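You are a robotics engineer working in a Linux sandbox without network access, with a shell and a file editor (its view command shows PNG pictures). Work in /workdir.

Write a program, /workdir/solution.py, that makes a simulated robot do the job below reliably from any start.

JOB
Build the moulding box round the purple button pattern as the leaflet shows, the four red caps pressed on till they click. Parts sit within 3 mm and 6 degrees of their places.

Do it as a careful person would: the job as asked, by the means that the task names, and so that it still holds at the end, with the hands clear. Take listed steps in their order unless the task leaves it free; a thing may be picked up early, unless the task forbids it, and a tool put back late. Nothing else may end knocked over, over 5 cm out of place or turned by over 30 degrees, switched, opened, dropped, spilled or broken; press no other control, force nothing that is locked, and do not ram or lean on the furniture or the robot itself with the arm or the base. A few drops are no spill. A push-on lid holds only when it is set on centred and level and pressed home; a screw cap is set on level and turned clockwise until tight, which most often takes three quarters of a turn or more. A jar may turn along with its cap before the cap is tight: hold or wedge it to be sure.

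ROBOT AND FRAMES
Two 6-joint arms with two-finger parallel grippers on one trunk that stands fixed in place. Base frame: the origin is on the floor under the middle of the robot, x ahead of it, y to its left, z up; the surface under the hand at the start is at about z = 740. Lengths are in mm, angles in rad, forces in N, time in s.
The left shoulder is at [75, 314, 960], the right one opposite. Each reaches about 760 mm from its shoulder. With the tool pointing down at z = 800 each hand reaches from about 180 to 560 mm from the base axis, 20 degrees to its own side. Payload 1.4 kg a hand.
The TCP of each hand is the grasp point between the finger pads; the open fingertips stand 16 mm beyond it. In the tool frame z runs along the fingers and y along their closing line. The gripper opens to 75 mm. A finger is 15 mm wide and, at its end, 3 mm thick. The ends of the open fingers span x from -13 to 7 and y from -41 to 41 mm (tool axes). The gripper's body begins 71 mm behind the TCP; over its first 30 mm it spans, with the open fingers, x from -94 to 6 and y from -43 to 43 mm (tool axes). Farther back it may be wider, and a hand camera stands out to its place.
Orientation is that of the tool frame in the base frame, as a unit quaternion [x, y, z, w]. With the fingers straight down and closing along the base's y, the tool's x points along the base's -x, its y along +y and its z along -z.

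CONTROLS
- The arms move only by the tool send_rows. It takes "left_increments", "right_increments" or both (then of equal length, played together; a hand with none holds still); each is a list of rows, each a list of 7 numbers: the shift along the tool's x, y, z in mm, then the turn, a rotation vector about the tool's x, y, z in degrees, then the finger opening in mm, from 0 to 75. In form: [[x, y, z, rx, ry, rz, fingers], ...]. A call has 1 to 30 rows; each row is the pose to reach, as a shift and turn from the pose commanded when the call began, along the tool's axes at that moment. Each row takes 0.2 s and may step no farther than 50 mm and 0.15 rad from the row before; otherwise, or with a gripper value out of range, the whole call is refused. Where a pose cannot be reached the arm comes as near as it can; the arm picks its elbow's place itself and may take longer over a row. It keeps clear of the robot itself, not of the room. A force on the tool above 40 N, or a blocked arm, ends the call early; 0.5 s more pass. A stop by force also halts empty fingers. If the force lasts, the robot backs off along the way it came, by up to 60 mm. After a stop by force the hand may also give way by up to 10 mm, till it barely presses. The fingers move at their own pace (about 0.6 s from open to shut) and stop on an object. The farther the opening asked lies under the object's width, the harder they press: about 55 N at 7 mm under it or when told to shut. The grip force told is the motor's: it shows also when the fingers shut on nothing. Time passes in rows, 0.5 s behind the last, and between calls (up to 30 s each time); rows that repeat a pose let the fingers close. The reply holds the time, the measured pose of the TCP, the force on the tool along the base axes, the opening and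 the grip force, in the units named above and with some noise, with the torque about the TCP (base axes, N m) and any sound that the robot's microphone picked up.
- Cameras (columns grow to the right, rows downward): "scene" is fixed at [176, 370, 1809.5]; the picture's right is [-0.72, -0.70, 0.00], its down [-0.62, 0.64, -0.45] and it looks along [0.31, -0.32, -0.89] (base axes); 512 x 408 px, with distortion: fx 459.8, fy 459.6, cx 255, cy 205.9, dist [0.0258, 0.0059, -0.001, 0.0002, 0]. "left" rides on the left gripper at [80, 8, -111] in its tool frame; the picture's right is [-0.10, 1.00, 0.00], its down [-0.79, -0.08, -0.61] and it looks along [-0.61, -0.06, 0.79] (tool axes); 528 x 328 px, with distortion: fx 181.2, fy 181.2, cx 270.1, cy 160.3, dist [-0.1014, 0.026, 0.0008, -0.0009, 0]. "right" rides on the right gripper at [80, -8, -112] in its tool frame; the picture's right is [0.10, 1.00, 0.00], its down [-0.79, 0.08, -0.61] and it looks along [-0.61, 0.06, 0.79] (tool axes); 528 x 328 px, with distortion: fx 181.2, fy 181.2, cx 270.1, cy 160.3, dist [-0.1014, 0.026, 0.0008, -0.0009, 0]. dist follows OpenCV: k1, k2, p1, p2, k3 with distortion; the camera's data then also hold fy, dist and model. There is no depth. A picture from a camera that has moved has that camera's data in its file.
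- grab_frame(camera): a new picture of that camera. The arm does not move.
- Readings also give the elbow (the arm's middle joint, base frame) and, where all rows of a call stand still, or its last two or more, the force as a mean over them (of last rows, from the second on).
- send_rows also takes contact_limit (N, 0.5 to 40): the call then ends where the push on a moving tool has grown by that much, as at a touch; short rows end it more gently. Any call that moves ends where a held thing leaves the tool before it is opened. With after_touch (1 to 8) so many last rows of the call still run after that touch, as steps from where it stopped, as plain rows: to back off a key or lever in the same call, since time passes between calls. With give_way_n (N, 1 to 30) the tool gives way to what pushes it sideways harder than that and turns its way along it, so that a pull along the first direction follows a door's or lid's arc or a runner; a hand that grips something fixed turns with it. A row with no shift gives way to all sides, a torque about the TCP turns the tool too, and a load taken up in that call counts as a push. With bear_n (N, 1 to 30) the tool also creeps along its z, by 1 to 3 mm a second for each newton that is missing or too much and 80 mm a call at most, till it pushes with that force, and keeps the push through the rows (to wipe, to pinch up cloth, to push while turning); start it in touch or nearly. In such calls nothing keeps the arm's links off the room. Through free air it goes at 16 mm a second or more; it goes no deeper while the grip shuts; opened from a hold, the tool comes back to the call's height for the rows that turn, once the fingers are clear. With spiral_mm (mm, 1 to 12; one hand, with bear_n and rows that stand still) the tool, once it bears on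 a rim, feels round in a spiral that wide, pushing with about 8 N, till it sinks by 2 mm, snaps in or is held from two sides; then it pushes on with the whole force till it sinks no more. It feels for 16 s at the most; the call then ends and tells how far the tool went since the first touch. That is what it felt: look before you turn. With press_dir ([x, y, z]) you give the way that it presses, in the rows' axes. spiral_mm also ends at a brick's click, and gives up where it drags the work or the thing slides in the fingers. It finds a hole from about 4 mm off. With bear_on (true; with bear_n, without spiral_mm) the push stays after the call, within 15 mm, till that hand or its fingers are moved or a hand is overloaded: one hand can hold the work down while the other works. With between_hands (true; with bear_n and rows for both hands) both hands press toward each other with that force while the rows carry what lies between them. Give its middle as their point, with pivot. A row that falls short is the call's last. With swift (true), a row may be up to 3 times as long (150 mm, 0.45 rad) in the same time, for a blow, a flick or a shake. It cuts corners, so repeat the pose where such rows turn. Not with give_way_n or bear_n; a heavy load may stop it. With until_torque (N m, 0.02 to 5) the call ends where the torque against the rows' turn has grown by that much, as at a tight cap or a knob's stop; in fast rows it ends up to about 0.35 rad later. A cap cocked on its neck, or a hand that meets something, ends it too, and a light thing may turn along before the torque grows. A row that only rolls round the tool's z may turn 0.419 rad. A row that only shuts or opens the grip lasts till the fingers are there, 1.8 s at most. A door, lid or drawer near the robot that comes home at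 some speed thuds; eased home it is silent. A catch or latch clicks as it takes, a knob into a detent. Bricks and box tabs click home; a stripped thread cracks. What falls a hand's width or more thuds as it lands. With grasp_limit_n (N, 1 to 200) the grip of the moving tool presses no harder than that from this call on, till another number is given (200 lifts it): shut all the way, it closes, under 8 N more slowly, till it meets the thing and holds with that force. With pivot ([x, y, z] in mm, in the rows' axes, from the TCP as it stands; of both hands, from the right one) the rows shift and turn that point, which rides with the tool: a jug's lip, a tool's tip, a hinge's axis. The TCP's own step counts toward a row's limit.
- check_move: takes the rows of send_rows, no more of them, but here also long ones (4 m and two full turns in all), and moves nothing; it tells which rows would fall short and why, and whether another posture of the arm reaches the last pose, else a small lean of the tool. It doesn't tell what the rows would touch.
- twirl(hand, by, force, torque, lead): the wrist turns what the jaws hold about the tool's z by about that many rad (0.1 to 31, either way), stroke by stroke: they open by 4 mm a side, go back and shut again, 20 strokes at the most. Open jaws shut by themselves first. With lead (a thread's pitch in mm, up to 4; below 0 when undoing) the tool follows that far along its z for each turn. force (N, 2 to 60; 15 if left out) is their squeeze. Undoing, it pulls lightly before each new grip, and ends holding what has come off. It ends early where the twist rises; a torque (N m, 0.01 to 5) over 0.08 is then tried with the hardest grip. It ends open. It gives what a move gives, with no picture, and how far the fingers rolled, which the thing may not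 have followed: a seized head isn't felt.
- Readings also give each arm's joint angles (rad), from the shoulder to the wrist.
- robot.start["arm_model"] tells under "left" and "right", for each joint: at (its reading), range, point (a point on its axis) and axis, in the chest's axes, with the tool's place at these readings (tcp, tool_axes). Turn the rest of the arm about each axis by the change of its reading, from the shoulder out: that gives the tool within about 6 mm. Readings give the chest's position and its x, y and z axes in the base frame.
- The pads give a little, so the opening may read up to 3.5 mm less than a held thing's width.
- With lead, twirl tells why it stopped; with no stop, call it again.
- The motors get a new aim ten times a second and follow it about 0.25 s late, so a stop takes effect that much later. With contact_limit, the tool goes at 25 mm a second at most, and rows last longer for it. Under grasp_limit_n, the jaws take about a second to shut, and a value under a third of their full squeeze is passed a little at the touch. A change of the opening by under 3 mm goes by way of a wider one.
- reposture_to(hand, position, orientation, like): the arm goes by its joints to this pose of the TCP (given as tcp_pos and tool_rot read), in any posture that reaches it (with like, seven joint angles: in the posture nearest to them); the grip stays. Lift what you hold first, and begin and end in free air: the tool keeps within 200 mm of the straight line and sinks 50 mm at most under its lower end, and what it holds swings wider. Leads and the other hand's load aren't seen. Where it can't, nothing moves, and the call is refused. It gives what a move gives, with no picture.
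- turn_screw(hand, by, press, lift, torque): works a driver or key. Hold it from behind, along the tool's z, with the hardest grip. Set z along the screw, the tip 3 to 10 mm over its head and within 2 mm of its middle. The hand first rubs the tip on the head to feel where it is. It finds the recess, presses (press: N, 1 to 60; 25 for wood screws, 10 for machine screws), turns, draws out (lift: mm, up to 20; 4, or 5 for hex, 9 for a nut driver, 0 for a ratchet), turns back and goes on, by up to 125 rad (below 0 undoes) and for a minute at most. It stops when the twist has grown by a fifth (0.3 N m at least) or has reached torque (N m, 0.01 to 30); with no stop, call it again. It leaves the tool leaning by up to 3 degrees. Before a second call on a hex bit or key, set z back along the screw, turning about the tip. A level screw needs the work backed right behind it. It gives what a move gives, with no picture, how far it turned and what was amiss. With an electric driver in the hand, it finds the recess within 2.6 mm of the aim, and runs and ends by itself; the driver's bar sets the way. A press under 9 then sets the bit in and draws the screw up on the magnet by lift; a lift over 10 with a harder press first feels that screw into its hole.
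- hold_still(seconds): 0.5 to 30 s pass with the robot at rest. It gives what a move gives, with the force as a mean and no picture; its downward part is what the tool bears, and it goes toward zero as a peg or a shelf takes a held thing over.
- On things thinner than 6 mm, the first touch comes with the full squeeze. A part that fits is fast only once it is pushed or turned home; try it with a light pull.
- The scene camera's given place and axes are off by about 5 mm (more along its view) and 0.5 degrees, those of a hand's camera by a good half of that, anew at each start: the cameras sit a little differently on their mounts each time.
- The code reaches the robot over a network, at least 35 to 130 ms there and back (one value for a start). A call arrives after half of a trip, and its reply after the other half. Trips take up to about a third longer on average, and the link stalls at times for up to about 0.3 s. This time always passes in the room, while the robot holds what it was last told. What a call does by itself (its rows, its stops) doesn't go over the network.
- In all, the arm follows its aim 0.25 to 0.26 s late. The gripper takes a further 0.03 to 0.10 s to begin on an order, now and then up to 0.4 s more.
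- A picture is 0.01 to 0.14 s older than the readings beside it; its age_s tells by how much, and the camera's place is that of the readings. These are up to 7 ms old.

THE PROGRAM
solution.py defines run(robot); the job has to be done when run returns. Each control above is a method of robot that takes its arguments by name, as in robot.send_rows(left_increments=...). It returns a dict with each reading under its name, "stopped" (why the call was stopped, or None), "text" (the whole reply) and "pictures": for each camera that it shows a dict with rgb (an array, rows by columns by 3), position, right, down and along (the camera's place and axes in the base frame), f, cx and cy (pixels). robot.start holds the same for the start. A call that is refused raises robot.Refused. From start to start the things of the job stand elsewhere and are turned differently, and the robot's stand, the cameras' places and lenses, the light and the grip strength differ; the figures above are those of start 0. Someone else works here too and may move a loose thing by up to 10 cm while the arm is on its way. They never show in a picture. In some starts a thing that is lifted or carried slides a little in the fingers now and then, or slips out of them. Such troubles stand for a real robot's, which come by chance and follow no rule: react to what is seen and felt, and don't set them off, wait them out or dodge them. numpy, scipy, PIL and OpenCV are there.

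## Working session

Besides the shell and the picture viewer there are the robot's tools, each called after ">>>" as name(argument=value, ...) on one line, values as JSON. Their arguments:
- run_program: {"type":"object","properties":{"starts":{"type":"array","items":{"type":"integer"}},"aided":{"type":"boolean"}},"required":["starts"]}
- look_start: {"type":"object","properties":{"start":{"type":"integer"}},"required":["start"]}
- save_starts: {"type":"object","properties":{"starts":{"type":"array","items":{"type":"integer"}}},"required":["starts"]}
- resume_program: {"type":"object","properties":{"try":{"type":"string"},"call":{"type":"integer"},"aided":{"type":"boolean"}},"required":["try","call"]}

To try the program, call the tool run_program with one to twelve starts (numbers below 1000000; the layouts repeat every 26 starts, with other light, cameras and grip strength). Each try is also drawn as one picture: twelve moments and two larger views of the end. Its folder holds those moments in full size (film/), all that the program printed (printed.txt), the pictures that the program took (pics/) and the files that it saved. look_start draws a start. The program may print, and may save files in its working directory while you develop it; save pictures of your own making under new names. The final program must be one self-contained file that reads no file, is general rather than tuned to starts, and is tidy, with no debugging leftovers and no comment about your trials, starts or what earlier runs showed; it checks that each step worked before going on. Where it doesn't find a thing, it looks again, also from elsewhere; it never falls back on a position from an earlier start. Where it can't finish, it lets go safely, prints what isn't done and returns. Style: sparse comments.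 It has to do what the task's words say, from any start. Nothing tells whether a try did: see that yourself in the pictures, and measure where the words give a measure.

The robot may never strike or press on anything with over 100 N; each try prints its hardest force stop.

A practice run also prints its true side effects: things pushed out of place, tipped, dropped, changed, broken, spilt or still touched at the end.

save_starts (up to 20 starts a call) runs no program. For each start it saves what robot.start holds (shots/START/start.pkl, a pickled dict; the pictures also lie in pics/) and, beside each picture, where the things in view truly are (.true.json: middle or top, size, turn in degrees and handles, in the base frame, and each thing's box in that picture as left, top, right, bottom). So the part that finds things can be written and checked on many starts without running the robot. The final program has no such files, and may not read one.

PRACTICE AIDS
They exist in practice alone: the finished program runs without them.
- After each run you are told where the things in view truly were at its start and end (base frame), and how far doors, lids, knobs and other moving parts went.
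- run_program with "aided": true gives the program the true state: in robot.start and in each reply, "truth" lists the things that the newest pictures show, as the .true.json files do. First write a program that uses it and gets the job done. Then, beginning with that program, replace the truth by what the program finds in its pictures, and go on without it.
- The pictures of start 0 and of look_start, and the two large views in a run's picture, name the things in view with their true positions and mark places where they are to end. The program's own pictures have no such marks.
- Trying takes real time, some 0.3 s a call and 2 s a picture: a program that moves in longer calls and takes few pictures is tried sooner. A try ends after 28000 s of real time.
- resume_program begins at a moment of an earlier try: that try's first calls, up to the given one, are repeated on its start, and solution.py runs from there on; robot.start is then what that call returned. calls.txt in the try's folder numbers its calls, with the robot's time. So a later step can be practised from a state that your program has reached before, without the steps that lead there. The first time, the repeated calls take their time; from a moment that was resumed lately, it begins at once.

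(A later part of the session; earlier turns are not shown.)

View /workdir/w/a.png

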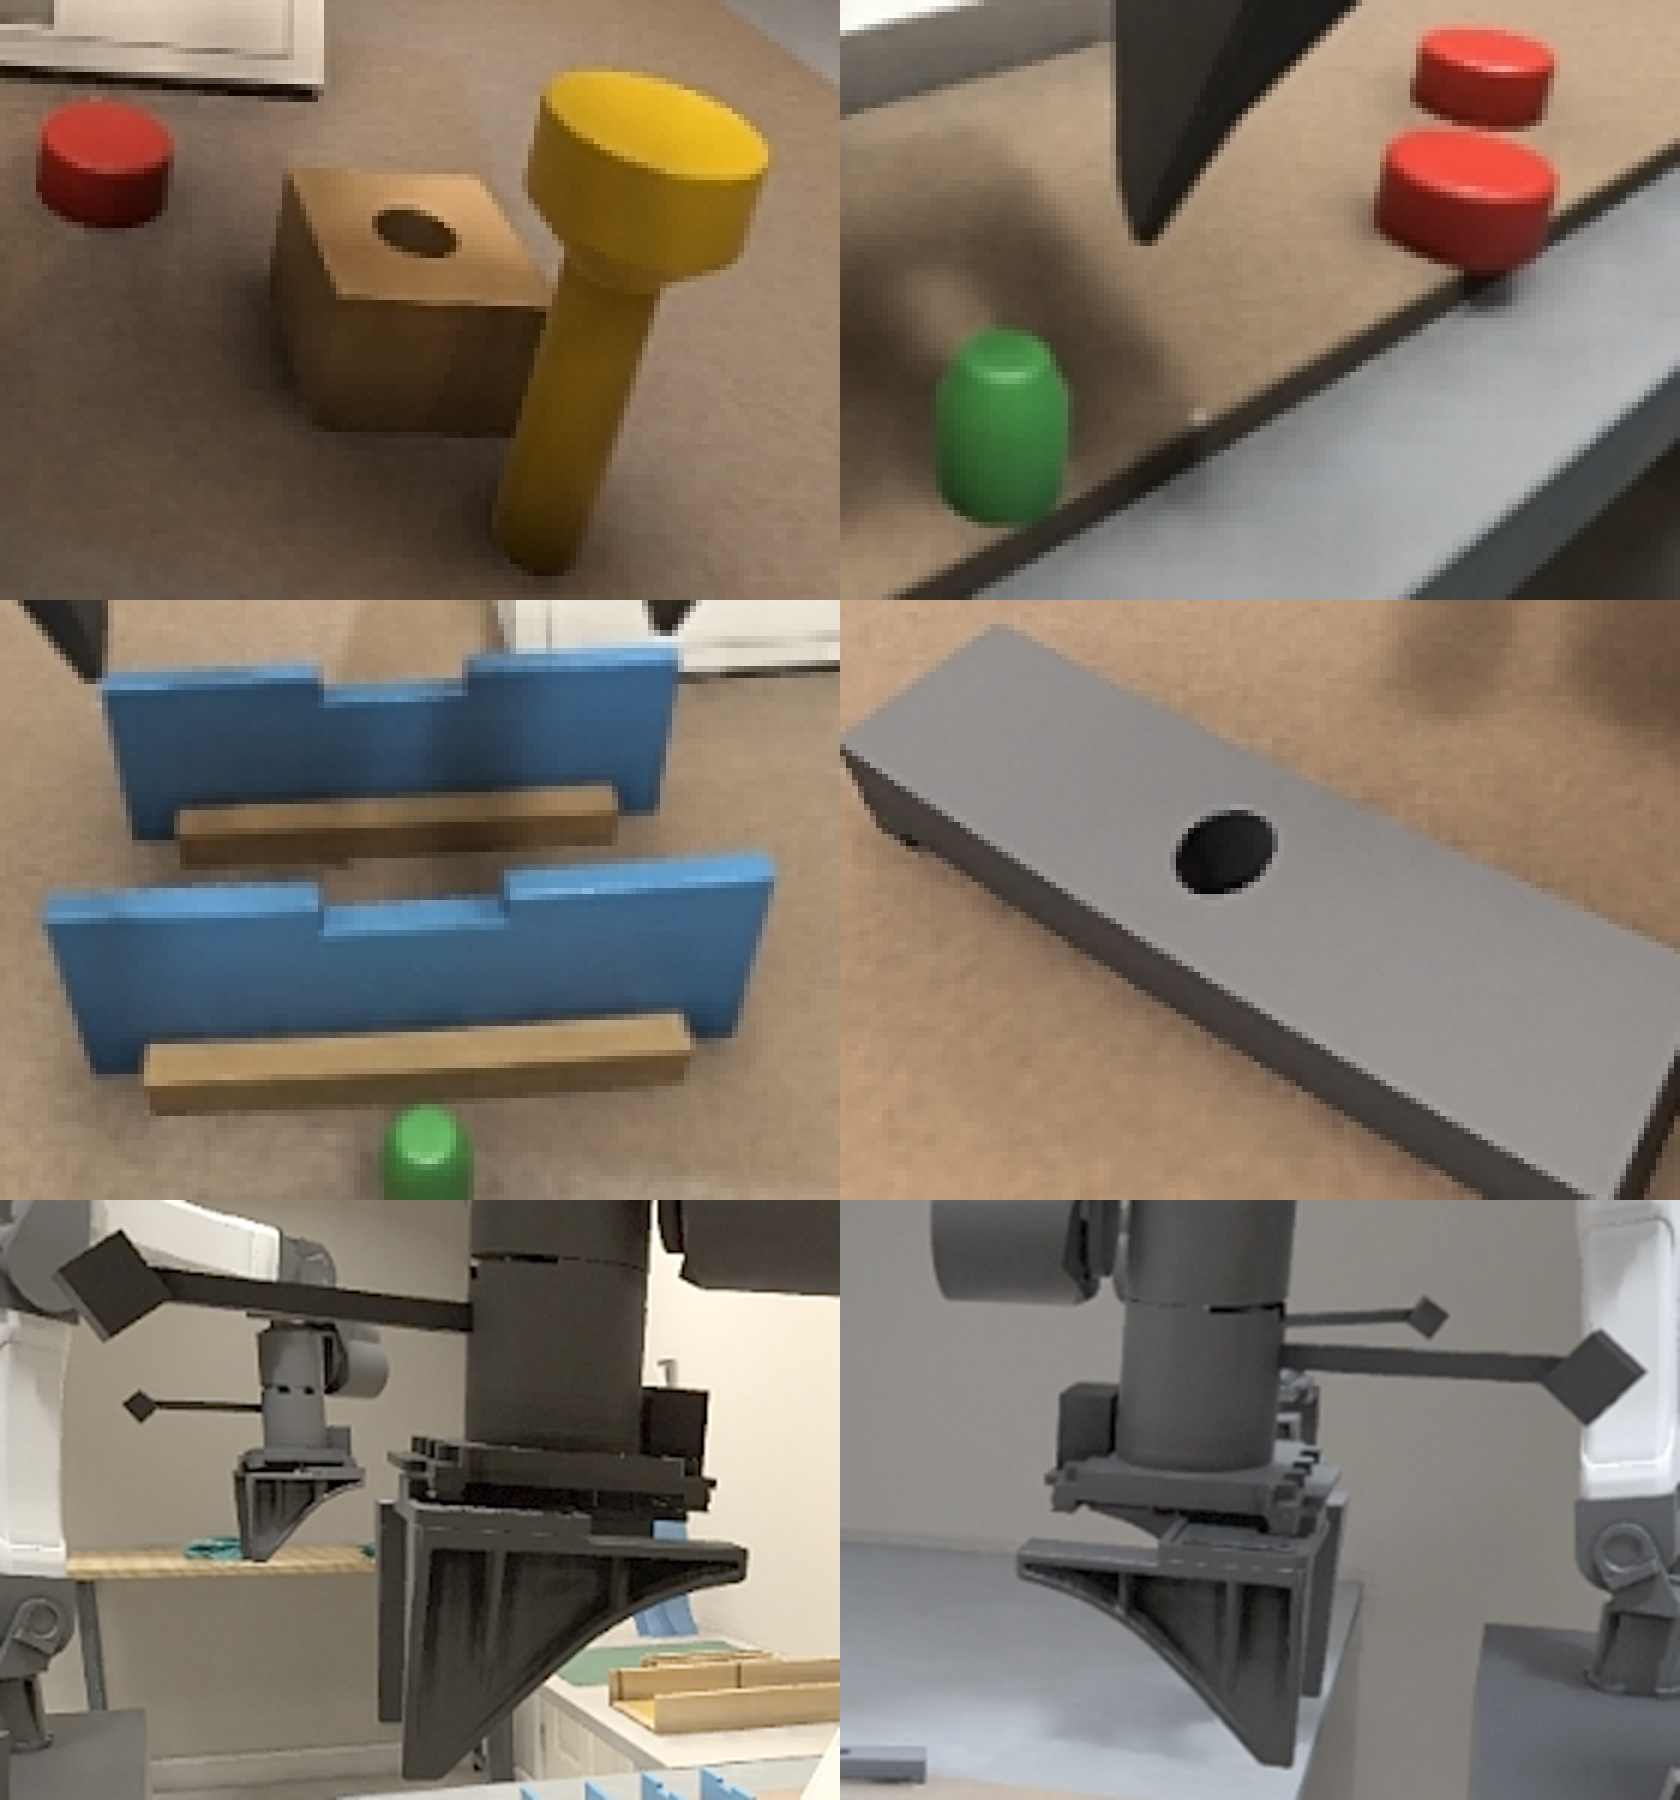

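```bash
cd /workdir && cat > src/a_geom.py <<'EOF'
import itertools
import math

import cv2
import numpy as np
from scipy.spatial import ConvexHull
from scipy.spatial.transform import Rotation

X, Y, Z = np.eye(3)
SIDES = ("left", "right")


# ---------------------------------------------------------------- frames

def norm(v):
    return float(np.linalg.norm(v))


def unit(v):
    v = np.asarray(v, float)
    return v / np.maximum(np.linalg.norm(v, axis=-1, keepdims=True), 1e-12)


def rotation(vec):
    return cv2.Rodrigues(np.asarray(vec, float).reshape(3, 1))[0]


def rotvec(R):
    return Rotation.from_matrix(R).as_rotvec()


def turn(axis, degrees):
    return rotation(unit(axis) * math.radians(degrees))


def frame(p=(0, 0, 0), R=None):
    T = np.eye(4)
    T[:3, 3] = p
    if R is not None:
        T[:3, :3] = R
    return T


def inverse(T):
    return frame(-T[:3, :3].T @ T[:3, 3], T[:3, :3].T)


def apply(T, points):
    return np.asarray(points, float) @ T[:3, :3].T + T[:3, 3]


def shifted(T, offset):
    return frame(T[:3, 3] + offset, T[:3, :3])


def nudged(T, d):
    """T shifted by d[:3] and turned by d[3:] about its own origin, in the parent's axes."""
    return frame(T[:3, 3] + d[:3], rotation(d[3:]) @ T[:3, :3])


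def gap(T, start):
    """The nudge that takes start to T."""
    return np.r_[T[:3, 3] - start[:3, 3], rotvec(T[:3, :3] @ start[:3, :3].T)]


def skew(v):
    return np.array([[0, -v[2], v[1]], [v[2], 0, -v[0]], [-v[1], v[0], 0.0]])


def angle(a, b):
    return math.degrees(math.acos(np.clip(unit(a) @ unit(b), -1, 1)))


def wrap(degrees):
    return (degrees + 180) % 360 - 180


def heading(v):
    return math.degrees(math.atan2(v[1], v[0]))


def swing(a, b):
    """The shortest rotation that takes direction a to direction b."""
    axis = np.cross(a, b)
    if norm(axis) < 1e-9:
        axis = np.cross(a, X if abs(unit(a)[0]) < 0.9 else Y)
    return turn(axis, angle(a, b))


def tool_down(azimuth, lean=0.0, roll=0.0):
    """Fingers down, spun by roll, then leant so that their tips point out along the azimuth."""
    return turn(Z, azimuth) @ turn(Y, -lean) @ turn(Z, roll) @ np.diag([-1.0, 1.0, -1.0])


# ---------------------------------------------------------------- kinematics

class Kinematics:
    """Closed-form model of one arm: yaw, three pitches, wrist yaw and roll."""

    JOINTS = [0, 1, 3, 4, 5, 6]
    STRAIGHT = np.array([0, math.pi / 2, 0, 0, math.pi / 2, 0])

    def __init__(self, model, chest):
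        T, points, axes = np.eye(4), [], []
        for j, q in zip(self.JOINTS, self.STRAIGHT):
            point, axis = np.add(model["point"][j], chest), unit(model["axis"][j])
            points.append(apply(T, point))
            axes.append(T[:3, :3] @ axis)
            R = rotation(axis * (q - model["at"][j]))
            T = T @ frame(point - R @ point, R)
        tcp = apply(T, np.add(model["tcp"], chest))
        self.low, self.high = np.array(model["range"])[self.JOINTS].T
        self.base = np.array([points[0][0], points[0][1], points[1][2]])
        self.offset = points[1][0] - points[0][0]
        self.upper = points[2][0] - points[1][0]
        fore = points[3] - points[2]
        self.fore, self.crook = math.hypot(fore[0], fore[2]), math.atan2(fore[2], fore[0])
        self.link = points[4][0] - points[3][0]
        self.hand = np.array([points[3][2] - tcp[2], 0, tcp[0] - points[4][0]])
        self.signs = np.sign([axes[0][2], axes[4][2], axes[5][0]])

    def chain(self, q):
        """The tool's pose, and a point on each joint's axis with that axis."""
        yaw = self.signs[0] * q[0]
        out, across = np.array([math.cos(yaw), math.sin(yaw), 0]), np.array([-math.sin(yaw), math.cos(yaw), 0])
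        pitch = q[1] - math.pi / 2 + np.array([0, q[2] - self.crook, q[2] + q[3]])
        links = np.cos(pitch)[:, None] * out - np.sin(pitch)[:, None] * Z
        shoulder = self.base + self.offset * out
        elbow, wrist, knuckle = shoulder + np.cumsum(links * [[self.upper], [self.fore], [self.link]], axis=0)
        up = math.sin(pitch[2]) * out + math.cos(pitch[2]) * Z
        side, roll = self.signs[1] * (q[4] - math.pi / 2), self.signs[2] * q[5]
        z = math.cos(side) * links[2] + math.sin(side) * across
        y = math.cos(side) * across - math.sin(side) * links[2]
        R = np.array([math.sin(roll) * y - math.cos(roll) * up, math.cos(roll) * y + math.sin(roll) * up, z]).T
        points = np.array([self.base, shoulder, elbow, wrist, knuckle, knuckle])
        axes = np.array([self.signs[0] * Z, across, across, across, self.signs[1] * up, self.signs[2] * z])
        return frame(knuckle + R @ self.hand, R), points, axes

    def pose(self, q):
        return self.chain(q)[0]

    def jacobian(self, q):
        T, points, axes = self.chain(q)
        return np.vstack([np.cross(axes, T[:3, 3] - points).T, axes.T])

    def solve(self, T):
        """Joint angles for one pose or a stack of poses; NaN where the arm is too short."""
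        R, x, z = T[..., :3, :3], T[..., :3, 0], T[..., :3, 2]
        knuckle = T[..., :3, 3] - R @ self.hand - self.base
        yaw = np.arctan2(knuckle[..., 1], knuckle[..., 0])
        out = np.stack([np.cos(yaw), np.sin(yaw), 0 * yaw], -1)
        across = np.stack([-np.sin(yaw), np.cos(yaw), 0 * yaw], -1)
        side = np.arcsin(np.clip((z * across).sum(-1), -1, 1))
        pitch = np.arctan2(-z[..., 2], (z * out).sum(-1))
        up = np.sin(pitch)[..., None] * out + np.cos(pitch)[..., None] * Z
        roll = np.arctan2((T[..., :3, 1] * up).sum(-1), -(x * up).sum(-1))
        r = np.hypot(knuckle[..., 0], knuckle[..., 1]) - self.offset - self.link * np.cos(pitch)
        drop = -knuckle[..., 2] - self.link * np.sin(pitch)
        cosine = (r * r + drop * drop - self.upper ** 2 - self.fore ** 2) / (2 * self.upper * self.fore)
        bend = np.arccos(np.where(np.abs(cosine) <= 1, cosine, np.nan))
        upper = np.arctan2(drop, r) - np.arctan2(self.fore * np.sin(bend), self.upper + self.fore * np.cos(bend))
        elbow = bend + self.crook
        return np.stack([self.signs[0] * yaw, upper + math.pi / 2, elbow, pitch - upper - elbow,
                         self.signs[1] * side + math.pi / 2, self.signs[2] * roll], -1)

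    def slack(self, q):
        """How far (rad) the posture is from the nearest joint limit or the stretched elbow."""
        room = np.minimum(q - self.low, self.high - q)
        room[..., 2] = np.minimum(room[..., 2], (q[..., 2] - self.crook) / 3)
        return np.nan_to_num(room.min(-1), nan=-1.0)

    def joints_of(self, reply, side):
        q = np.array(reply[side + "_joint angles"])[self.JOINTS]
        T = frame(reply[side + "_tcp_pos"], Rotation.from_quat(reply[side + "_tool_rot"]).as_matrix())
        weight = np.array([10.0] * 3 + [1200.0] * 3)
        J = self.jacobian(q) * weight[:, None]
        return q + np.linalg.solve(J.T @ J + np.eye(6) / 0.0006 ** 2, J.T @ (gap(T, self.pose(q)) * weight))
EOF
cat > src/ex_lib.py <<'EOF'

import pickle, time
class Ex:
    def __init__(self, robot):
        self.robot = robot; s = robot.start; self.last = s; self.log = []
        self.kin = {h: Kinematics(s['arm_model'][h], s['chest position']) for h in SIDES}
        self.qc = {h: self.kin[h].joints_of(s, h) for h in SIDES}
        self.w = {'left': 75, 'right': 75}
        self.rec('start', s)
    def rec(self, tag, r):
        if 'time_s' in r: self.last = r
        self.log.append(dict(tag=tag, qc=dict(self.qc), wall=time.time(), **r))
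    def q(self, h): return self.kin[h].joints_of(self.last, h)
    def goq(self, h, q, w=None, step=30, hold=0, tag='move', line=False, quiet=False, **kw):
        K = self.kin[h]; q0 = self.qc[h]; T0 = K.pose(q0); w = self.w[h] if w is None else w
        T1 = K.pose(q); d = gap(T1, T0)
        n = max(1, math.ceil(norm(d[:3]) / step), math.ceil(np.abs(q - q0).max() / 0.09), math.ceil(norm(d[3:]) / 0.1))
        Ts = [nudged(T0, d * k / n) if line else K.pose(q0 + (q - q0) * k / n) for k in range(1, n + 1)] + [T1] * hold
        for i in range(0, len(Ts), 30):
            rows = [[*map(float, (inverse(T0) @ T)[:3, 3]), *map(float, np.degrees(rotvec(T0[:3, :3].T @ T[:3, :3]))), float(w)] for T in Ts[i:i + 30]]
            r = self.robot.send_rows(**{h + '_increments': rows}, **kw)
            T0 = Ts[i:i + 30][-1]
        self.qc[h] = np.array(q); self.w[h] = w
        self.rec(tag, r)
        if not quiet:
            e = gap(K.pose(self.q(h)), T1)
            print(tag, h, 't', r['time_s'], T1[:3, 3].round(1), 'err', e[:3].round(1), np.degrees(e[3:]).round(1), 'F', r[h + '_contact_force'], 'w', r[h + '_width'], r['stopped'], 'REACH' if 'reach' in r['text'] else '')
        return r
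    def go(self, h, p, R, **kw):
        q = self.kin[h].solve(frame(p, R))
        if self.kin[h].slack(q) < 0.02:
            print('skip', h, p, q); return None
        return self.goq(h, q, **kw)
    def az(self, h, p): return heading(np.subtract(p, self.kin[h].base))
    def shot(self, c, tag='shot'):
        r = self.robot.grab_frame(camera=c); self.rec(tag, r); return r
    def save(self): pickle.dump(self.log, open('log.pkl', 'wb'))
EOF
cat > w/t.py <<'EOF'
exec(open('src/a_geom.py').read())
import pickle
np.set_printoptions(precision=4,suppress=True,linewidth=200)
L=pickle.load(open('runs/004_start0/log.pkl','rb'))
for h in SIDES:
    K=Kinematics(L[0]['arm_model'][h],L[0]['chest position']); print(K.__dict__)
    E=[];D=[]
    for r in L:
        if 'time_s' not in r: continue
        q=np.array(r[h+'_joint angles'])[K.JOINTS]
        T=frame(r[h+'_tcp_pos'],Rotation.from_quat(r[h+'_tool_rot']).as_matrix())
        E.append(gap(T,K.pose(q))); D.append(K.solve(K.pose(q))-q)
    print(np.mean(E,0),np.std(E,0),np.abs(D).max())
EOF
python3 w/t.py
cat > src/ex2.py <<'EOF'
def run(robot):
    np.set_printoptions(precision=2, suppress=True, linewidth=200)
    E = Ex(robot); rng = np.random.default_rng(1)
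    w = [t for t in robot.start['truth'] if t['name'].startswith('notched')]
    w = min(w, key=lambda t: t['centre'][0])['centre']; b = np.array([w[0] - 30, w[1] - 245, 749.])
    park = {'left': [250, 470, 980], 'right': [250, -470, 980]}
    try:
        for h in SIDES: E.go(h, park[h], tool_down(0))
        E.shot('scene')
        for h in SIDES[::-1]:
            p = b + [-80, 0, 170]; E.go(h, p, tool_down(E.az(h, p), 25))
            n = 0
            while n < 40:
                p = b + [rng.uniform(-150, 50), rng.uniform(-130, 130), rng.uniform(112, 170)]
                R = tool_down(E.az(h, p), rng.uniform(0, 45), rng.uniform(-80, 80))
                T = frame(p, R); q = E.kin[h].solve(T)
                if E.kin[h].slack(q) < 0.05: continue
                cam = apply(T, [80, 0, -112])
                if cam[2] < 870 or apply(T, [-94, 0, -71])[2] < 880: continue
                if angle(b + [0, 0, 30] - cam, R @ [-0.4, 0, 0.9]) > 40: continue
                if min(E.kin[h].pose(E.qc[h] + (q - E.qc[h]) * s)[2, 3] for s in (0.25, 0.5, 0.75)) < 858: continue
                E.goq(h, q, hold=2, w=[75, 30, 6, 0, 55][n % 5]); E.shot(h); n += 1
            E.go(h, p + [-30, 0, 60], tool_down(E.az(h, p), 35), w=75)
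            E.go(h, park[h], tool_down(0))
    finally:
        E.save()
EOF
cat src/a_geom.py src/ex_lib.py src/ex2.py > solution.py
```

```text
{'low': array([-2.5831, -1.5359,  0.0349, -1.5359,  0.0349, -2.0595]), 'high': array([3.0194, 2.0595, 3.0543, 1.5359, 3.1067, 2.0595]), 'base': array([ 59.9, 300.1, 960.2]), 'offset': np.float64(20.03214574032703), 'upper': np.float64(263.99897181275963), 'fore': 252.25934942441205, 'crook': 0.24023693240324995, 'link': np.float64(74.0280464879404), 'hand': array([ 43.9531,   0.    , 166.2662]), 'signs': array([-1.,  1., -1.])}
[-0.0335 -0.1405 -0.0925  0.0009  0.0004 -0.0001] [0.1667 0.2074 0.225  0.0011 0.0009 0.0006] 7.771561172376096e-16
{'low': array([-2.5831, -1.5359,  0.0349, -1.5359,  0.0349, -2.0595]), 'high': array([3.0194, 2.0595, 3.0543, 1.5359, 3.1067, 2.0595]), 'base': array([  59.9, -299.9,  960.2]), 'offset': np.float64(20.05242334157584), 'upper': np.float64(264.00046529467784), 'fore': 252.18719163879504, 'crook': 0.24021490288424518, 'link': np.float64(73.97269312101093), 'hand': array([ 44.0133,   0.    , 166.3634]), 'signs': array([ 1., -1.,  1.])}
[ 0.1157 -0.2052 -0.1866 -0.0001  0.0002 -0.0004] [0.2296 0.2843 0.2944 0.0012 0.0015 0.0011] 1.0547118733938987e-14
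```

>>> run_program(starts=[0,3,11], aided=true)

```text
start 0: the program ran to its end; ended at 311 s after 169 calls; force stops 0; side effects: none; picture: runs/005_start0/film.png
truly, at the start (base frame, mm): purple button pattern middle [369.0, 282.0, 758.0], turned 179.0 degrees; green locating cone middle [517.0, 275.0, 759.0], turned -149.0 degrees; notched mould wall middle [545.0, 275.0, 773.0], turned -90.0 degrees; short mould wall middle [425.0, 275.0, 773.0], turned -90.0 degrees; green locating cone middle [322.0, 135.0, 759.0], turned -106.0 degrees; notched mould wall middle [605.0, 275.0, 773.0], turned -90.0 degrees; short mould wall middle [485.0, 275.0, 773.0], turned -90.0 degrees; grey sprue bridge middle [370.0, -242.0, 759.0], turned -23.0 degrees; yellow sprue pin middle [521.0, -179.0, 784.0], turned -17.0 degrees; red post cap middle [569.0, -320.0, 756.0], turned -137.0 degrees; red post cap middle [323.0, 30.0, 756.0], turned -59.0 degrees; red post cap middle [605.0, -122.0, 756.0], turned -31.0 degrees; red post cap middle [351.0, -27.0, 756.0], turned -139.0 degrees; slotted mould base middle [515.0, 30.0, 786.0], turned -90.0 degrees; mould work board middle [580.0, 30.0, 757.0], turned -90.0 degrees
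truly, at the end (base frame, mm): purple button pattern middle [369.0, 282.0, 758.0], turned 179.0 degrees; green locating cone middle [517.0, 275.0, 759.0], turned -149.0 degrees; notched mould wall middle [545.0, 275.0, 773.0], turned -90.0 degrees; short mould wall middle [425.0, 275.0, 773.0], turned -90.0 degrees; green locating cone middle [322.0, 135.0, 759.0], turned -106.0 degrees; notched mould wall middle [605.0, 275.0, 773.0], turned -90.0 degrees; short mould wall middle [485.0, 275.0, 773.0], turned -90.0 degrees; grey sprue bridge middle [370.0, -242.0, 759.0], turned -23.0 degrees; yellow sprue pin middle [521.0, -179.0, 784.0], turned -17.0 degrees; red post cap middle [569.0, -320.0, 756.0], turned -137.0 degrees; red post cap middle [323.0, 30.0, 756.0], turned -59.0 degrees; red post cap middle [605.0, -122.0, 756.0], turned -31.0 degrees; red post cap middle [351.0, -27.0, 756.0], turned -139.0 degrees
one 
move left t 239.1 [425.  111.6 888.1] err [-2.2 -1.3  4.6] [-0.1 -1.3  0.4] F [-10.1, 4.7, -1.2] w 54.6 None 
move left t 243.1 [554.4 150.1 898.5] err [ 2.8 -0.4 11.3] [ 0.7 -1.8 -0.7] F [-11.8, 3.4, -1.7] w 74.4 None 
move left t 247.2 [408.4 -16.3 892.4] err [ -1.3   1.9 -12.1] [0.9 2.  0.8] F [7.7, -7.8, 1.5] w 29.7 None 
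move left t 250.8 [407.  157.8 903.1] err [-1.3 -2.9 -4.7] [-0.2  1.7 -0.1] F [6.1, -6.4, -0.4] w 6.1 None 
move left t 254.1 [501.3  14.4 885.2] err [1.  6.  9.3] [ 0.4 -1.6  0.2] F [-10.0, 7.7, -2.4] w 0.0 None 
move left t 256.6 [467.7 -32.2 883.7] err [0.1 3.1 7.4] [-0.6 -1.   1.3] F [-6.8, 8.2, -1.4] w 54.9 None 
move left t 260.7 [420.2   9.3 888.4] err [ -0.6   1.2 -10.2] [ 2.1  0.7 -0.5] F [7.5, -6.7, 0.4] w 74.8 None 
move left t 263.9 [477.5 126.2 872.4] err [-0.3 -4.4  6.6] [-1.  -0.9  0.4] F [-15.1, 6.1, -2.6] w 30.1 None 
move left t 267.0 [392.4  44.6 894.3] err [  0.    0.9 -11.5] [ 0.9  1.9 -0.7] F [11.8, -6.8, 1.4] w 6.0 None 
move left t 271.2 [476.3  10.  914.2] err [  0.7   2.1 -14.1] [0.3 2.4 0.3] F [9.1, -6.4, -0.6] w 0.0 None 
move left t 273.7 [398.3 138.  870.1] err [-2.3 -2.7 -7.7] [ 0.9  1.5 -1.3] F [4.2, -3.8, -0.6] w 54.8 None 
move left t 276.3 [509.    2.6 877.7] err [-7.4  5.8  1.5] [-0.2  1.2  0.2] F [-6.0, 5.5, 0.9] w 74.7 None 
move left t 280.6 [507.8 150.7 905.2] err [ -1.2   1.5 -15.1] [ 1.4  0.9 -0.5] F [3.0, -1.6, -3.1] w 29.7 None 
move left t 283.2 [526.  -29.5 897.3] err [1.6 3.9 8. ] [ 0.4 -1.7  0.1] F [-12.0, 8.1, -1.7] w 5.5 None 
move left t 286.9 [546.2 135.  866.7] err [ 0.5 -5.5  7.8] [-1.5 -0.8  0.3] F [-17.4, 5.1, -2.6] w 0.0 None 
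move left t 290.3 [437.6 129.5 873. ] err [-0.2  2.7 -7.7] [ 1.7  1.3 -0.5] F [9.2, -3.0, -0.7] w 55.2 None 
move left t 292.2 [550.9 127.1 868.9] err [-7.5  1.1  4.3] [0.4 0.8 0.5] F [-11.5, 1.5, -0.1] w 75.1 None 
move left t 297.6 [427.5 -33.6 904.3] err [-0.7 -0.9  5.5] [-1.8 -0.2  0.8] F [-7.9, 9.5, -3.0] w 30.4 None 
move left t 302.3 [439.1 -15.  902.6] err [ 1.1 -1.6  8.2] [-0.1 -1.8 -0.9] F [-12.9, 8.9, -2.4] w 6.7 None 
move left t 304.7 [472.7 130.8 903.5] err [ -2.1   1.5 -10.7] [1.1 1.9 0.7] F [11.6, -5.4, 0.8] w 0.0 None 
move left t 306.2 [459.3 126.6 869. ] err [-1.3  3.8 -9.2] [ 1.6  1.6 -0.2] F [11.0, -3.8, -0.7] w 54.7 None 
move left t 307.9 [429.3 126.6 929. ] err [-1.2  2.2 -6.4] [0.2 2.1 0.9] F [7.5, -3.4, 1.9] w 74.9 None 
move left t 311.4 [250. 470. 980.] err [  1.5   0.8 -10.2] [0.1 1.6 1. ] F [0.2, -0.6, -4.4] w 74.9 None

start 3: the program ran to its end; ended at 310 s after 169 calls; force stops 0; side effects: none; picture: runs/005_start3/film.png
truly, at the start (base frame, mm): purple button pattern middle [328.0, -49.0, 758.0], turned -3.0 degrees; green locating cone middle [381.0, 55.0, 759.0], turned 152.0 degrees; notched mould wall middle [545.0, 175.0, 773.0], turned -90.0 degrees; short mould wall middle [425.0, 175.0, 773.0], turned -90.0 degrees; green locating cone middle [606.0, -194.0, 759.0], turned 150.0 degrees; notched mould wall middle [605.0, 175.0, 773.0], turned -90.0 degrees; short mould wall middle [485.0, 175.0, 773.0], turned -90.0 degrees; grey sprue bridge middle [383.0, -427.0, 759.0], turned -114.0 degrees; yellow sprue pin middle [556.0, -327.0, 784.0], turned 97.0 degrees; red post cap middle [472.0, -216.0, 756.0], turned 95.0 degrees; red post cap middle [387.0, -206.0, 756.0], turned -86.0 degrees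; red post cap middle [486.0, -285.0, 756.0], turned 104.0 degrees; red post cap middle [621.0, -320.0, 756.0], turned 98.0 degrees; slotted mould base middle [515.0, -70.0, 786.0], turned -90.0 degrees; mould work board middle [580.0, -70.0, 757.0], turned -90.0 degrees
truly, at the end (base frame, mm): purple button pattern middle [328.0, -49.0, 758.0], turned -3.0 degrees; green locating cone middle [381.0, 55.0, 759.0], turned 152.0 degrees; notched mould wall middle [545.0, 175.0, 773.0], turned -90.0 degrees; short mould wall middle [425.0, 175.0, 773.0], turned -90.0 degrees; green locating cone middle [606.0, -194.0, 759.0], turned 150.0 degrees; notched mould wall middle [605.0, 175.0, 773.0], turned -90.0 degrees; short mould wall middle [485.0, 175.0, 773.0], turned -90.0 degrees; grey sprue bridge middle [383.0, -427.0, 759.0], turned -114.0 degrees; yellow sprue pin middle [556.0, -327.0, 784.0], turned 97.0 degrees; red post cap middle [472.0, -216.0, 756.0], turned 95.0 degrees; red post cap middle [387.0, -206.0, 756.0], turned -86.0 degrees; red post cap middle [486.0, -285.0, 756.0], turned 104.0 degrees; red post cap middle [621.0, -320.0, 756.0], turned 98.0 degrees
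25.   11.6 888.1] err [3.2 2.5 7. ] [-0.6 -1.6  1.3] F [-9.4, 8.7, -1.8] w 55.4 None 
move left t 240.0 [407.   57.8 903.1] err [ -0.5   0.5 -10. ] [0.3 2.2 0.7] F [7.1, -5.2, 0.6] w 75.0 None 
move left t 244.2 [501.3 -85.6 885.2] err [ 7.4  4.1 12. ] [-0.4 -2.   0.2] F [-13.3, 14.2, -3.8] w 30.1 None 
move left t 247.4 [420.2 -90.7 888.4] err [  2.8   6.9 -17.4] [3.  0.9 0. ] F [9.6, -8.8, -0.2] w 6.0 None 
move left t 250.8 [392.4 -55.4 894.3] err [-0.5 -3.8  8.8] [-1.  -1.1 -1.3] F [-12.3, 11.8, -3.6] w 0.1 None 
move left t 255.0 [476.3 -90.  914.2] err [ -2.2   2.2 -19.9] [0.9 2.7 0.5] F [11.6, -10.9, 0.9] w 54.8 None 
move left t 257.9 [398.3  38.  870.1] err [-3.5 -0.7 -9.8] [ 1.7  1.7 -1.5] F [7.2, -6.6, -1.3] w 75.0 None 
move left t 260.9 [509.  -97.4 877.7] err [ 0.5 -1.6 11.1] [-2.1 -0.3  0.6] F [-9.2, 10.0, -0.7] w 29.8 None 
move left t 265.1 [507.8  50.7 905.2] err [  7.1  -3.2 -12. ] [ 1.2 -0.3 -0.5] F [9.5, -6.3, -0.7] w 5.8 None 
move left t 268.2 [ 526.  -129.5  897.3] err [ 4.   0.7 12.2] [-0.  -2.2 -0.2] F [-15.2, 11.2, -3.6] w 0.0 None 
move left t 272.0 [437.6  29.5 873. ] err [ -3.4  -0.8 -11.7] [1.2 2.1 0.7] F [9.0, -6.3, 0.1] w 54.7 None 
move left t 274.2 [550.9  27.1 868.9] err [-10.6  -1.2   3.6] [0.1 1.3 0.5] F [-12.5, 5.7, -0.7] w 75.0 None 
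move left t 276.8 [472.7  30.8 903.5] err [ 0.1 -2.3  1.2] [-1.7 -0.1  0.8] F [-9.0, 6.9, -3.9] w 29.4 None 
move left t 278.5 [459.3  26.6 869. ] err [-3.1  3.1 -9.8] [ 0.8  1.9 -1. ] F [11.4, -6.2, 1.3] w 5.0 None 
move left t 280.9 [452.2 -44.5 889.9] err [2.6 1.8 8.7] [-0.9 -1.3 -0.8] F [-14.1, 12.2, -3.4] w 0.0 None 
move left t 283.1 [552.1  34.5 902.5] err [ -3.3   0.8 -15. ] [ 1.7  2.  -0.6] F [14.0, -7.2, 2.0] w 55.1 None 
move left t 288.1 [480.    5.  890.1] err [ 1.3 -1.   8.3] [-1.7 -0.6  1.1] F [-14.5, 11.9, -3.7] w 75.0 None 
move left t 291.1 [546.7  -3.7 871.3] err [ -6.7  -3.1 -19.5] [ 1.5  2.4 -1.6] F [12.6, -9.4, -1.1] w 30.4 None 
move left t 293.4 [390.7 -63.5 892.5] err [  2.7  -6.5 -11.4] [-0.9  0.7  0.7] F [6.9, -9.1, -0.5] w 7.0 None 
move left t 299.2 [451.9  26.4 883.3] err [ -2.8   1.9 -14.1] [ 2.3  1.6 -0.8] F [10.3, -5.7, -0.1] w 0.0 None 
move left t 304.0 [411.6 -11.4 889.1] err [ -2.7   1.7 -13.7] [0.5 2.6 0.7] F [8.2, -6.4, 0.0] w 55.3 None 
move left t 305.7 [381.6 -11.4 949.1] err [  1.9  -0.2 -18.1] [ 1.   0.6 -1.8] F [0.7, 0.8, -5.3] w 75.1 None 
move left t 309.8 [250. 470. 980.] err [ 9.5  4.2 -3.9] [ 1.3 -0.5  1.1] F [6.3, 3.8, 2.7] w 75.1 None

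start 11: the program ran to its end; ended at 312 s after 169 calls; force stops 0; side effects: none; picture: runs/005_start11/film.png
truly, at the start (base frame, mm): purple button pattern middle [315.0, -20.0, 758.0], turned -90.0 degrees; green locating cone middle [253.0, -147.0, 750.0], turned -173.0 degrees; notched mould wall middle [495.0, 225.0, 773.0], turned -90.0 degrees; short mould wall middle [375.0, 225.0, 773.0], turned -90.0 degrees; green locating cone middle [456.0, -215.0, 759.0], turned -134.0 degrees; notched mould wall middle [555.0, 225.0, 773.0], turned -90.0 degrees; short mould wall middle [435.0, 225.0, 773.0], turned -90.0 degrees; grey sprue bridge middle [498.0, -339.0, 757.0], turned 6.0 degrees; yellow sprue pin middle [344.0, -384.0, 784.0], turned -14.0 degrees; red post cap middle [563.0, -188.0, 756.0], turned -64.0 degrees; red post cap middle [390.0, -369.0, 756.0], turned -171.0 degrees; red post cap middle [298.0, -158.0, 756.0], turned -75.0 degrees; red post cap middle [569.0, -329.0, 756.0], turned 80.0 degrees; slotted mould base middle [465.0, -20.0, 786.0], turned -90.0 degrees; mould work board middle [530.0, -20.0, 757.0], turned -90.0 degrees; mould leaflet middle [694.0, -20.0, 882.0], turned -90.0 degrees
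truly, at the end (base frame, mm): purple button pattern middle [315.0, -20.0, 758.0], turned -90.0 degrees; green locating cone middle [253.0, -147.0, 750.0], turned -173.0 degrees; notched mould wall middle [495.0, 225.0, 773.0], turned -90.0 degrees; short mould wall middle [375.0, 225.0, 773.0], turned -90.0 degrees; green locating cone middle [456.0, -215.0, 759.0], turned -134.0 degrees; notched mould wall middle [555.0, 225.0, 773.0], turned -90.0 degrees; short mould wall middle [435.0, 225.0, 773.0], turned -90.0 degrees; grey sprue bridge middle [498.0, -339.0, 757.0], turned 6.0 degrees; yellow sprue pin middle [344.0, -384.0, 784.0], turned -14.0 degrees; red post cap middle [563.0, -188.0, 756.0], turned -64.0 degrees; red post cap middle [390.0, -369.0, 756.0], turned -171.0 degrees; red post cap middle [298.0, -158.0, 756.0], turned -75.0 degrees; red post cap middle [569.0, -329.0, 756.0], turned 80.0 degrees
0.1 None 
move left t 235.0 [ 400.5 -118.1  917. ] err [-1.1 10.2  3.9] [ 1.7 -0.3 -0. ] F [-8.5, 11.1, -2.3] w 54.5 None 
move left t 239.8 [386.5  95.7 908.1] err [-3.6 -4.4 -8.2] [ 0.2  2.2 -0.2] F [3.3, -6.8, 0.3] w 74.8 None 
move left t 243.9 [410.4 -49.7 896.6] err [4.7 2.  7.5] [-0.5 -1.5  1.4] F [-9.7, 13.3, -3.9] w 30.6 None 
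move left t 247.5 [410.3  16.3 883.3] err [ -1.2   0.1 -10.8] [ 2.4  1.  -0.6] F [5.9, -6.9, -2.6] w 5.1 None 
move left t 250.5 [375.   61.6 888.1] err [-0.8 -1.5  3.8] [-0.7 -1.3  0.7] F [-8.1, 6.5, -1.8] w 0.0 None 
move left t 254.6 [504.4 100.1 898.5] err [ 1.4 -0.6  7. ] [ 0.1 -2.  -0.9] F [-14.8, 5.4, -3.3] w 54.8 None 
move left t 258.6 [358.4 -66.3 892.4] err [ -2.1   1.4 -14.1] [1.6 2.2 0.8] F [8.4, -10.4, 1.7] w 75.0 None 
move left t 262.3 [357.  107.8 903.1] err [-4.3 -4.6 -5.1] [ 0.2  2.1 -0.4] F [4.4, -6.4, 0.7] w 30.8 None 
move left t 265.5 [451.3 -35.6 885.2] err [4.5 5.7 6.3] [-0.2 -1.7  0.2] F [-8.6, 8.9, -1.3] w 7.1 None 
move left t 267.8 [417.7 -82.2 883.7] err [2.9 2.4 8.6] [-1.3 -0.9  1.3] F [-7.5, 9.9, -0.7] w 0.0 None 
move left t 271.6 [370.2 -40.7 888.4] err [ -1.9   1.6 -11.5] [ 2.3  0.7 -0.7] F [5.4, -8.2, -1.6] w 55.5 None 
move left t 274.4 [427.5  76.2 872.4] err [-0.1 -5.6  6.2] [-1.6 -1.1  0.4] F [-7.7, 4.1, -1.9] w 75.4 None 
move left t 277.5 [342.4  -5.4 894.3] err [ 1.   1.3 -9.8] [ 1.   1.4 -0.6] F [9.6, -8.2, -0.1] w 29.8 None 
move left t 281.5 [426.3 -40.  914.2] err [  0.4   2.3 -13.2] [1.1 2.5 1. ] F [8.1, -7.5, -0.5] w 5.4 None 
move left t 283.9 [348.3  88.  870.1] err [-2.2 -0.1 -7.3] [ 1.7  1.3 -1.3] F [4.7, -5.3, -0.9] w 0.0 None 
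move left t 288.4 [387.2  -6.  914.7] err [5.5 3.5 6.3] [-0.5 -1.6  1.4] F [-10.3, 12.0, -4.1] w 55.4 None 
move left t 292.4 [459.  -47.4 877.7] err [ -5.3  -3.1 -16.2] [ 1.9  1.6 -1.4] F [7.8, -8.9, -1.2] w 74.8 None 
move left t 296.6 [457.8 100.7 905.2] err [ 7.7 -2.7 -5.7] [ 0.8 -1.  -0.8] F [9.1, -4.5, -1.2] w 30.6 None 
move left t 299.1 [476.  -79.5 897.3] err [3.9 3.7 7.7] [ 0.1 -1.9 -0.1] F [-9.7, 8.3, -1.8] w 5.0 None 
move left t 302.7 [496.2  85.  866.7] err [-1.6 -4.6  7.3] [-1.6 -0.8  0.2] F [-12.6, 5.0, -1.8] w 0.0 None 
move left t 305.7 [387.6  79.5 873. ] err [ 0.8  7.5 -8.8] [2.1 1.2 0.2] F [8.6, -3.3, 0.5] w 55.1 None 
move left t 307.9 [357.6  79.5 933. ] err [-1.  -1.6 -4.2] [-0.4  2.3  1.4] F [7.1, -4.2, 2.7] w 74.8 None 
move left t 311.5 [250. 470. 980.] err [-0.6 -0.1 -6.5] [0.8 0.6 0.9] F [-1.0, -2.6, -4.1] w 74.8 None
```

```bash
cd /workdir && cat > w/fric.py <<'EOF'
exec(open('src/a_geom.py').read())
import pickle
np.set_printoptions(precision=3,suppress=True,linewidth=200)
for run in ['005_start0','005_start3','005_start11']:
  L=pickle.load(open(f'runs/{run}/log.pkl','rb'))
  print(run,'wall',L[-1]['wall']-L[0]['wall'],L[0]['wall'])
  for h in SIDES:
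    K=Kinematics(L[0]['arm_model'][h],L[0]['chest position'])
    E=[];S=[];TA=[];Q=[];prev=None
    for r in L:
        if 'time_s' not in r: continue
        q=K.joints_of(r,h); qc=r['qc'][h]
        if prev is not None and np.abs(qc-prev[1]).max()>0:
            E.append(qc-q); S.append(q-prev[0]); Q.append(q)
            J=K.jacobian(q); J[:3]/=1000
            TA.append(J.T@np.r_[r.get(h+'_mean force',r[h+'_contact_force']),r[h+'_ft_torque']])
        prev=(q,qc)
    E=np.array(E);S=np.array(S);TA=np.array(TA)
    for j in range(6):
        m=np.abs(S[:,j])>0.04
        up=E[m&(S[:,j]>0),j]*1e3; dn=E[m&(S[:,j]<0),j]*1e3
        k=np.polyfit(E[:,j],TA[:,j],1); res=TA[:,j]-np.polyval(k,E[:,j])
        print(h[0],j,'up %.1f+-%.1f dn %.1f+-%.1f mrad'%(up.mean(),up.std(),dn.mean(),dn.std()),'kp',k,'res %.3f'%res.std())
EOF
python3 w/fric.py
```

```text
005_start0 wall 317.4443213939667 1797879834.1562598
l 0 up 4.6+-2.4 dn -5.9+-2.5 mrad kp [-56.344   0.071] res 0.419
l 1 up 25.7+-6.4 dn -31.4+-5.7 mrad kp [35.664  0.677] res 0.716
l 2 up 18.7+-4.5 dn -19.2+-14.6 mrad kp [-128.375    0.386] res 1.732
l 3 up 14.9+-9.1 dn -20.1+-5.8 mrad kp [73.639  0.837] res 2.091
l 4 up 13.5+-1.0 dn -15.7+-0.6 mrad kp [-8.024 -0.067] res 0.213
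l 5 up 13.7+-2.4 dn -13.6+-3.6 mrad kp [-8.636 -0.015] res 0.260
r 0 up 5.3+-3.0 dn -5.7+-3.7 mrad kp [-38.317   0.1  ] res 0.376
r 1 up 26.9+-7.5 dn -36.2+-7.6 mrad kp [28.609  0.719] res 0.779
r 2 up 18.0+-6.3 dn -19.3+-14.5 mrad kp [-122.042    0.056] res 1.880
r 3 up 20.4+-11.7 dn -24.8+-5.7 mrad kp [59.191  0.31 ] res 2.175
r 4 up 14.1+-3.2 dn -20.0+-1.0 mrad kp [-3.812 -0.048] res 0.212
r 5 up 13.7+-3.4 dn -16.4+-3.4 mrad kp [-2.608 -0.098] res 0.294
005_start3 wall 312.26460552215576 1797879832.2928474
l 0 up 3.0+-2.3 dn -6.4+-2.3 mrad kp [-58.855  -0.067] res 0.441
l 1 up 26.6+-4.5 dn -37.1+-6.7 mrad kp [40.522  0.942] res 0.764
l 2 up 19.3+-6.8 dn -19.7+-8.9 mrad kp [-157.989    0.238] res 1.435
l 3 up 21.3+-7.7 dn -24.7+-4.8 mrad kp [62.809  0.321] res 2.537
l 4 up 13.3+-0.3 dn -16.0+-1.4 mrad kp [-10.964  -0.007] res 0.214
l 5 up 17.0+-4.1 dn -19.5+-4.0 mrad kp [-4.557  0.017] res 0.314
r 0 up 6.2+-2.2 dn -5.1+-2.5 mrad kp [-55.856   0.139] res 0.312
r 1 up 26.8+-4.4 dn -29.6+-4.1 mrad kp [36.592  0.494] res 0.699
r 2 up 14.8+-4.0 dn -25.1+-7.5 mrad kp [-146.275   -0.355] res 1.188
r 3 up 21.9+-5.7 dn -23.0+-4.9 mrad kp [53.988  0.504] res 2.096
r 4 up 13.8+-1.6 dn -14.4+-1.5 mrad kp [-6.678 -0.033] res 0.157
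r 5 up 15.5+-3.1 dn -16.1+-3.6 mrad kp [-4.443 -0.087] res 0.287
005_start11 wall 311.61989521980286 1797879832.1035824
l 0 up 5.9+-2.4 dn -7.0+-1.9 mrad kp [-70.98   -0.028] res 0.334
l 1 up 25.2+-3.8 dn -31.7+-6.3 mrad kp [33.521  0.665] res 0.520
l 2 up 18.8+-4.8 dn -20.7+-7.1 mrad kp [-142.355    0.243] res 1.093
l 3 up 22.2+-4.7 dn -25.2+-4.7 mrad kp [54.945  0.542] res 1.925
l 4 up 12.7+-2.1 dn -14.6+-2.1 mrad kp [-9.763 -0.051] res 0.234
l 5 up 14.9+-2.4 dn -17.4+-5.0 mrad kp [-6.098  0.001] res 0.255
r 0 up 5.1+-2.6 dn -4.2+-3.0 mrad kp [-38.157   0.07 ] res 0.328
r 1 up 24.5+-6.7 dn -28.3+-4.9 mrad kp [29.406  0.441] res 0.746
r 2 up 16.6+-4.0 dn -21.6+-9.2 mrad kp [-135.616   -0.003] res 1.099
r 3 up 19.5+-5.2 dn -23.1+-4.2 mrad kp [53.479  0.478] res 1.842
r 4 up 15.9+-2.7 dn -15.2+-2.2 mrad kp [-5.746 -0.029] res 0.158
r 5 up 12.8+-2.9 dn -16.0+-4.4 mrad kp [-3.854 -0.051] res 0.262
```

```bash
cd /workdir && cat > src/ex3.py <<'EOF'
def run(robot):
    np.set_printoptions(precision=2, suppress=True, linewidth=200)
    E = Ex(robot)
    try:
        h = 'right'
        p = np.array([500, -250, 880.]); E.go(h, p, tool_down(E.az(h, p), 20), w=0)
        q0 = E.qc[h].copy(); st = np.array([0.7, 2.5, 2, 2, 1.5, 1.5]) / 1000
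        for k in list(range(0, 30)) + list(range(30, -30, -1)) + list(range(-30, 15)):
            E.goq(h, q0 + st * k, tag='ramp', quiet=True)
        for k in range(6):
            E.rec('still', robot.hold_still(seconds=2))
        p = np.array([450, -300, 790.]); E.go(h, p, tool_down(E.az(h, p), 10), w=0, tag='pre')
        r = E.go(h, p - [0, 0, 50], tool_down(E.az(h, p), 10), step=3, line=True, contact_limit=8, tag='touch')
        open('t.txt', 'a').write(r['text'] + '\n\n')
        for k in range(3):
            r = robot.send_rows(right_increments=[[0, 0, 0, 0, 0, 0, 0]] * 2); E.rec('after', r)
        r = robot.send_rows(right_increments=[[0, 0, 0, 0, 0, 0, 0]] * 10, bear_n=10); E.rec('bear', r)
        open('t.txt', 'a').write(r['text'] + '\n\n')
        r = robot.send_rows(right_increments=[[0, 0, 0, 0, 0, 0, 0]] * 2); E.rec('after', r)
        r = robot.send_rows(right_increments=[[0, 0, 0, 0, 0, 0, 0]] * 5, bear_n=10, spiral_mm=4); E.rec('spiral', r)
        open('t.txt', 'a').write(r['text'] + '\n\n')
        r = robot.send_rows(right_increments=[[0, 0, -10 * k, 0, 0, 0, 0] for k in range(1, 6)]); E.rec('up', r)
    finally:
        E.save()
EOF
cat src/a_geom.py src/ex_lib.py src/ex3.py > solution.py
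```

```text
(no output)
```

>>> run_program(starts=[0])

```text
start 0: the program ran to its end; ended at 162 s after 151 calls; force stops 0; side effects: none; picture: runs/006_start0/film.png
truly, at the start (base frame, mm): purple button pattern middle [369.0, 282.0, 758.0], turned 179.0 degrees; green locating cone middle [517.0, 275.0, 759.0], turned -149.0 degrees; notched mould wall middle [545.0, 275.0, 773.0], turned -90.0 degrees; short mould wall middle [425.0, 275.0, 773.0], turned -90.0 degrees; green locating cone middle [322.0, 135.0, 759.0], turned -106.0 degrees; notched mould wall middle [605.0, 275.0, 773.0], turned -90.0 degrees; short mould wall middle [485.0, 275.0, 773.0], turned -90.0 degrees; grey sprue bridge middle [370.0, -242.0, 759.0], turned -23.0 degrees; yellow sprue pin middle [521.0, -179.0, 784.0], turned -17.0 degrees; red post cap middle [569.0, -320.0, 756.0], turned -137.0 degrees; red post cap middle [323.0, 30.0, 756.0], turned -59.0 degrees; red post cap middle [605.0, -122.0, 756.0], turned -31.0 degrees; red post cap middle [351.0, -27.0, 756.0], turned -139.0 degrees; slotted mould base middle [515.0, 30.0, 786.0], turned -90.0 degrees; mould work board middle [580.0, 30.0, 757.0], turned -90.0 degrees
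truly, at the end (base frame, mm): purple button pattern middle [369.0, 282.0, 758.0], turned 179.0 degrees; green locating cone middle [517.0, 275.0, 759.0], turned -149.0 degrees; notched mould wall middle [545.0, 275.0, 773.0], turned -90.0 degrees; short mould wall middle [425.0, 275.0, 773.0], turned -90.0 degrees; green locating cone middle [322.0, 135.0, 759.0], turned -106.0 degrees; notched mould wall middle [605.0, 275.0, 773.0], turned -90.0 degrees; short mould wall middle [485.0, 275.0, 773.0], turned -90.0 degrees; grey sprue bridge middle [370.0, -242.0, 759.0], turned -23.0 degrees; yellow sprue pin middle [521.0, -179.0, 784.0], turned -17.0 degrees; red post cap middle [569.0, -320.0, 756.0], turned -137.0 degrees; red post cap middle [323.0, 30.0, 756.0], turned -59.0 degrees; red post cap middle [605.0, -122.0, 756.0], turned -31.0 degrees; red post cap middle [351.0, -27.0, 756.0], turned -139.0 degrees; slotted mould base middle [515.0, 30.0, 786.0], turned -90.0 degrees; mould work board middle [580.0, 30.0, 757.0], turned -90.0 degrees; mould leaflet middle [744.0, 30.0, 882.0], turned -90.0 degrees
move right t 2.4 [ 500. -250.  880.] err [-2.9 -0.4 13. ] [ 0.1 -0.3 -1.4] F [0.6, 0.9, 3.7] w 0.1 None 
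pre right t 132.2 [ 450. -300.  790.] err [-2.7  1.1 12.6] [-0.3  0.1  0.2] F [0.2, 0.8, 4.0] w 0.1 None 
touch right t 136.5 [ 450. -300.  740.] err [ 4.4  1.1 27. ] [-0.3 -1.2  0.1] F [-0.7, 0.5, 1.8] w 0.1 stopped in row 17 (right hand): the force on the tool changed by as much as was asked; the commanded pose now lies on the row's line, as far along as the tool got
```

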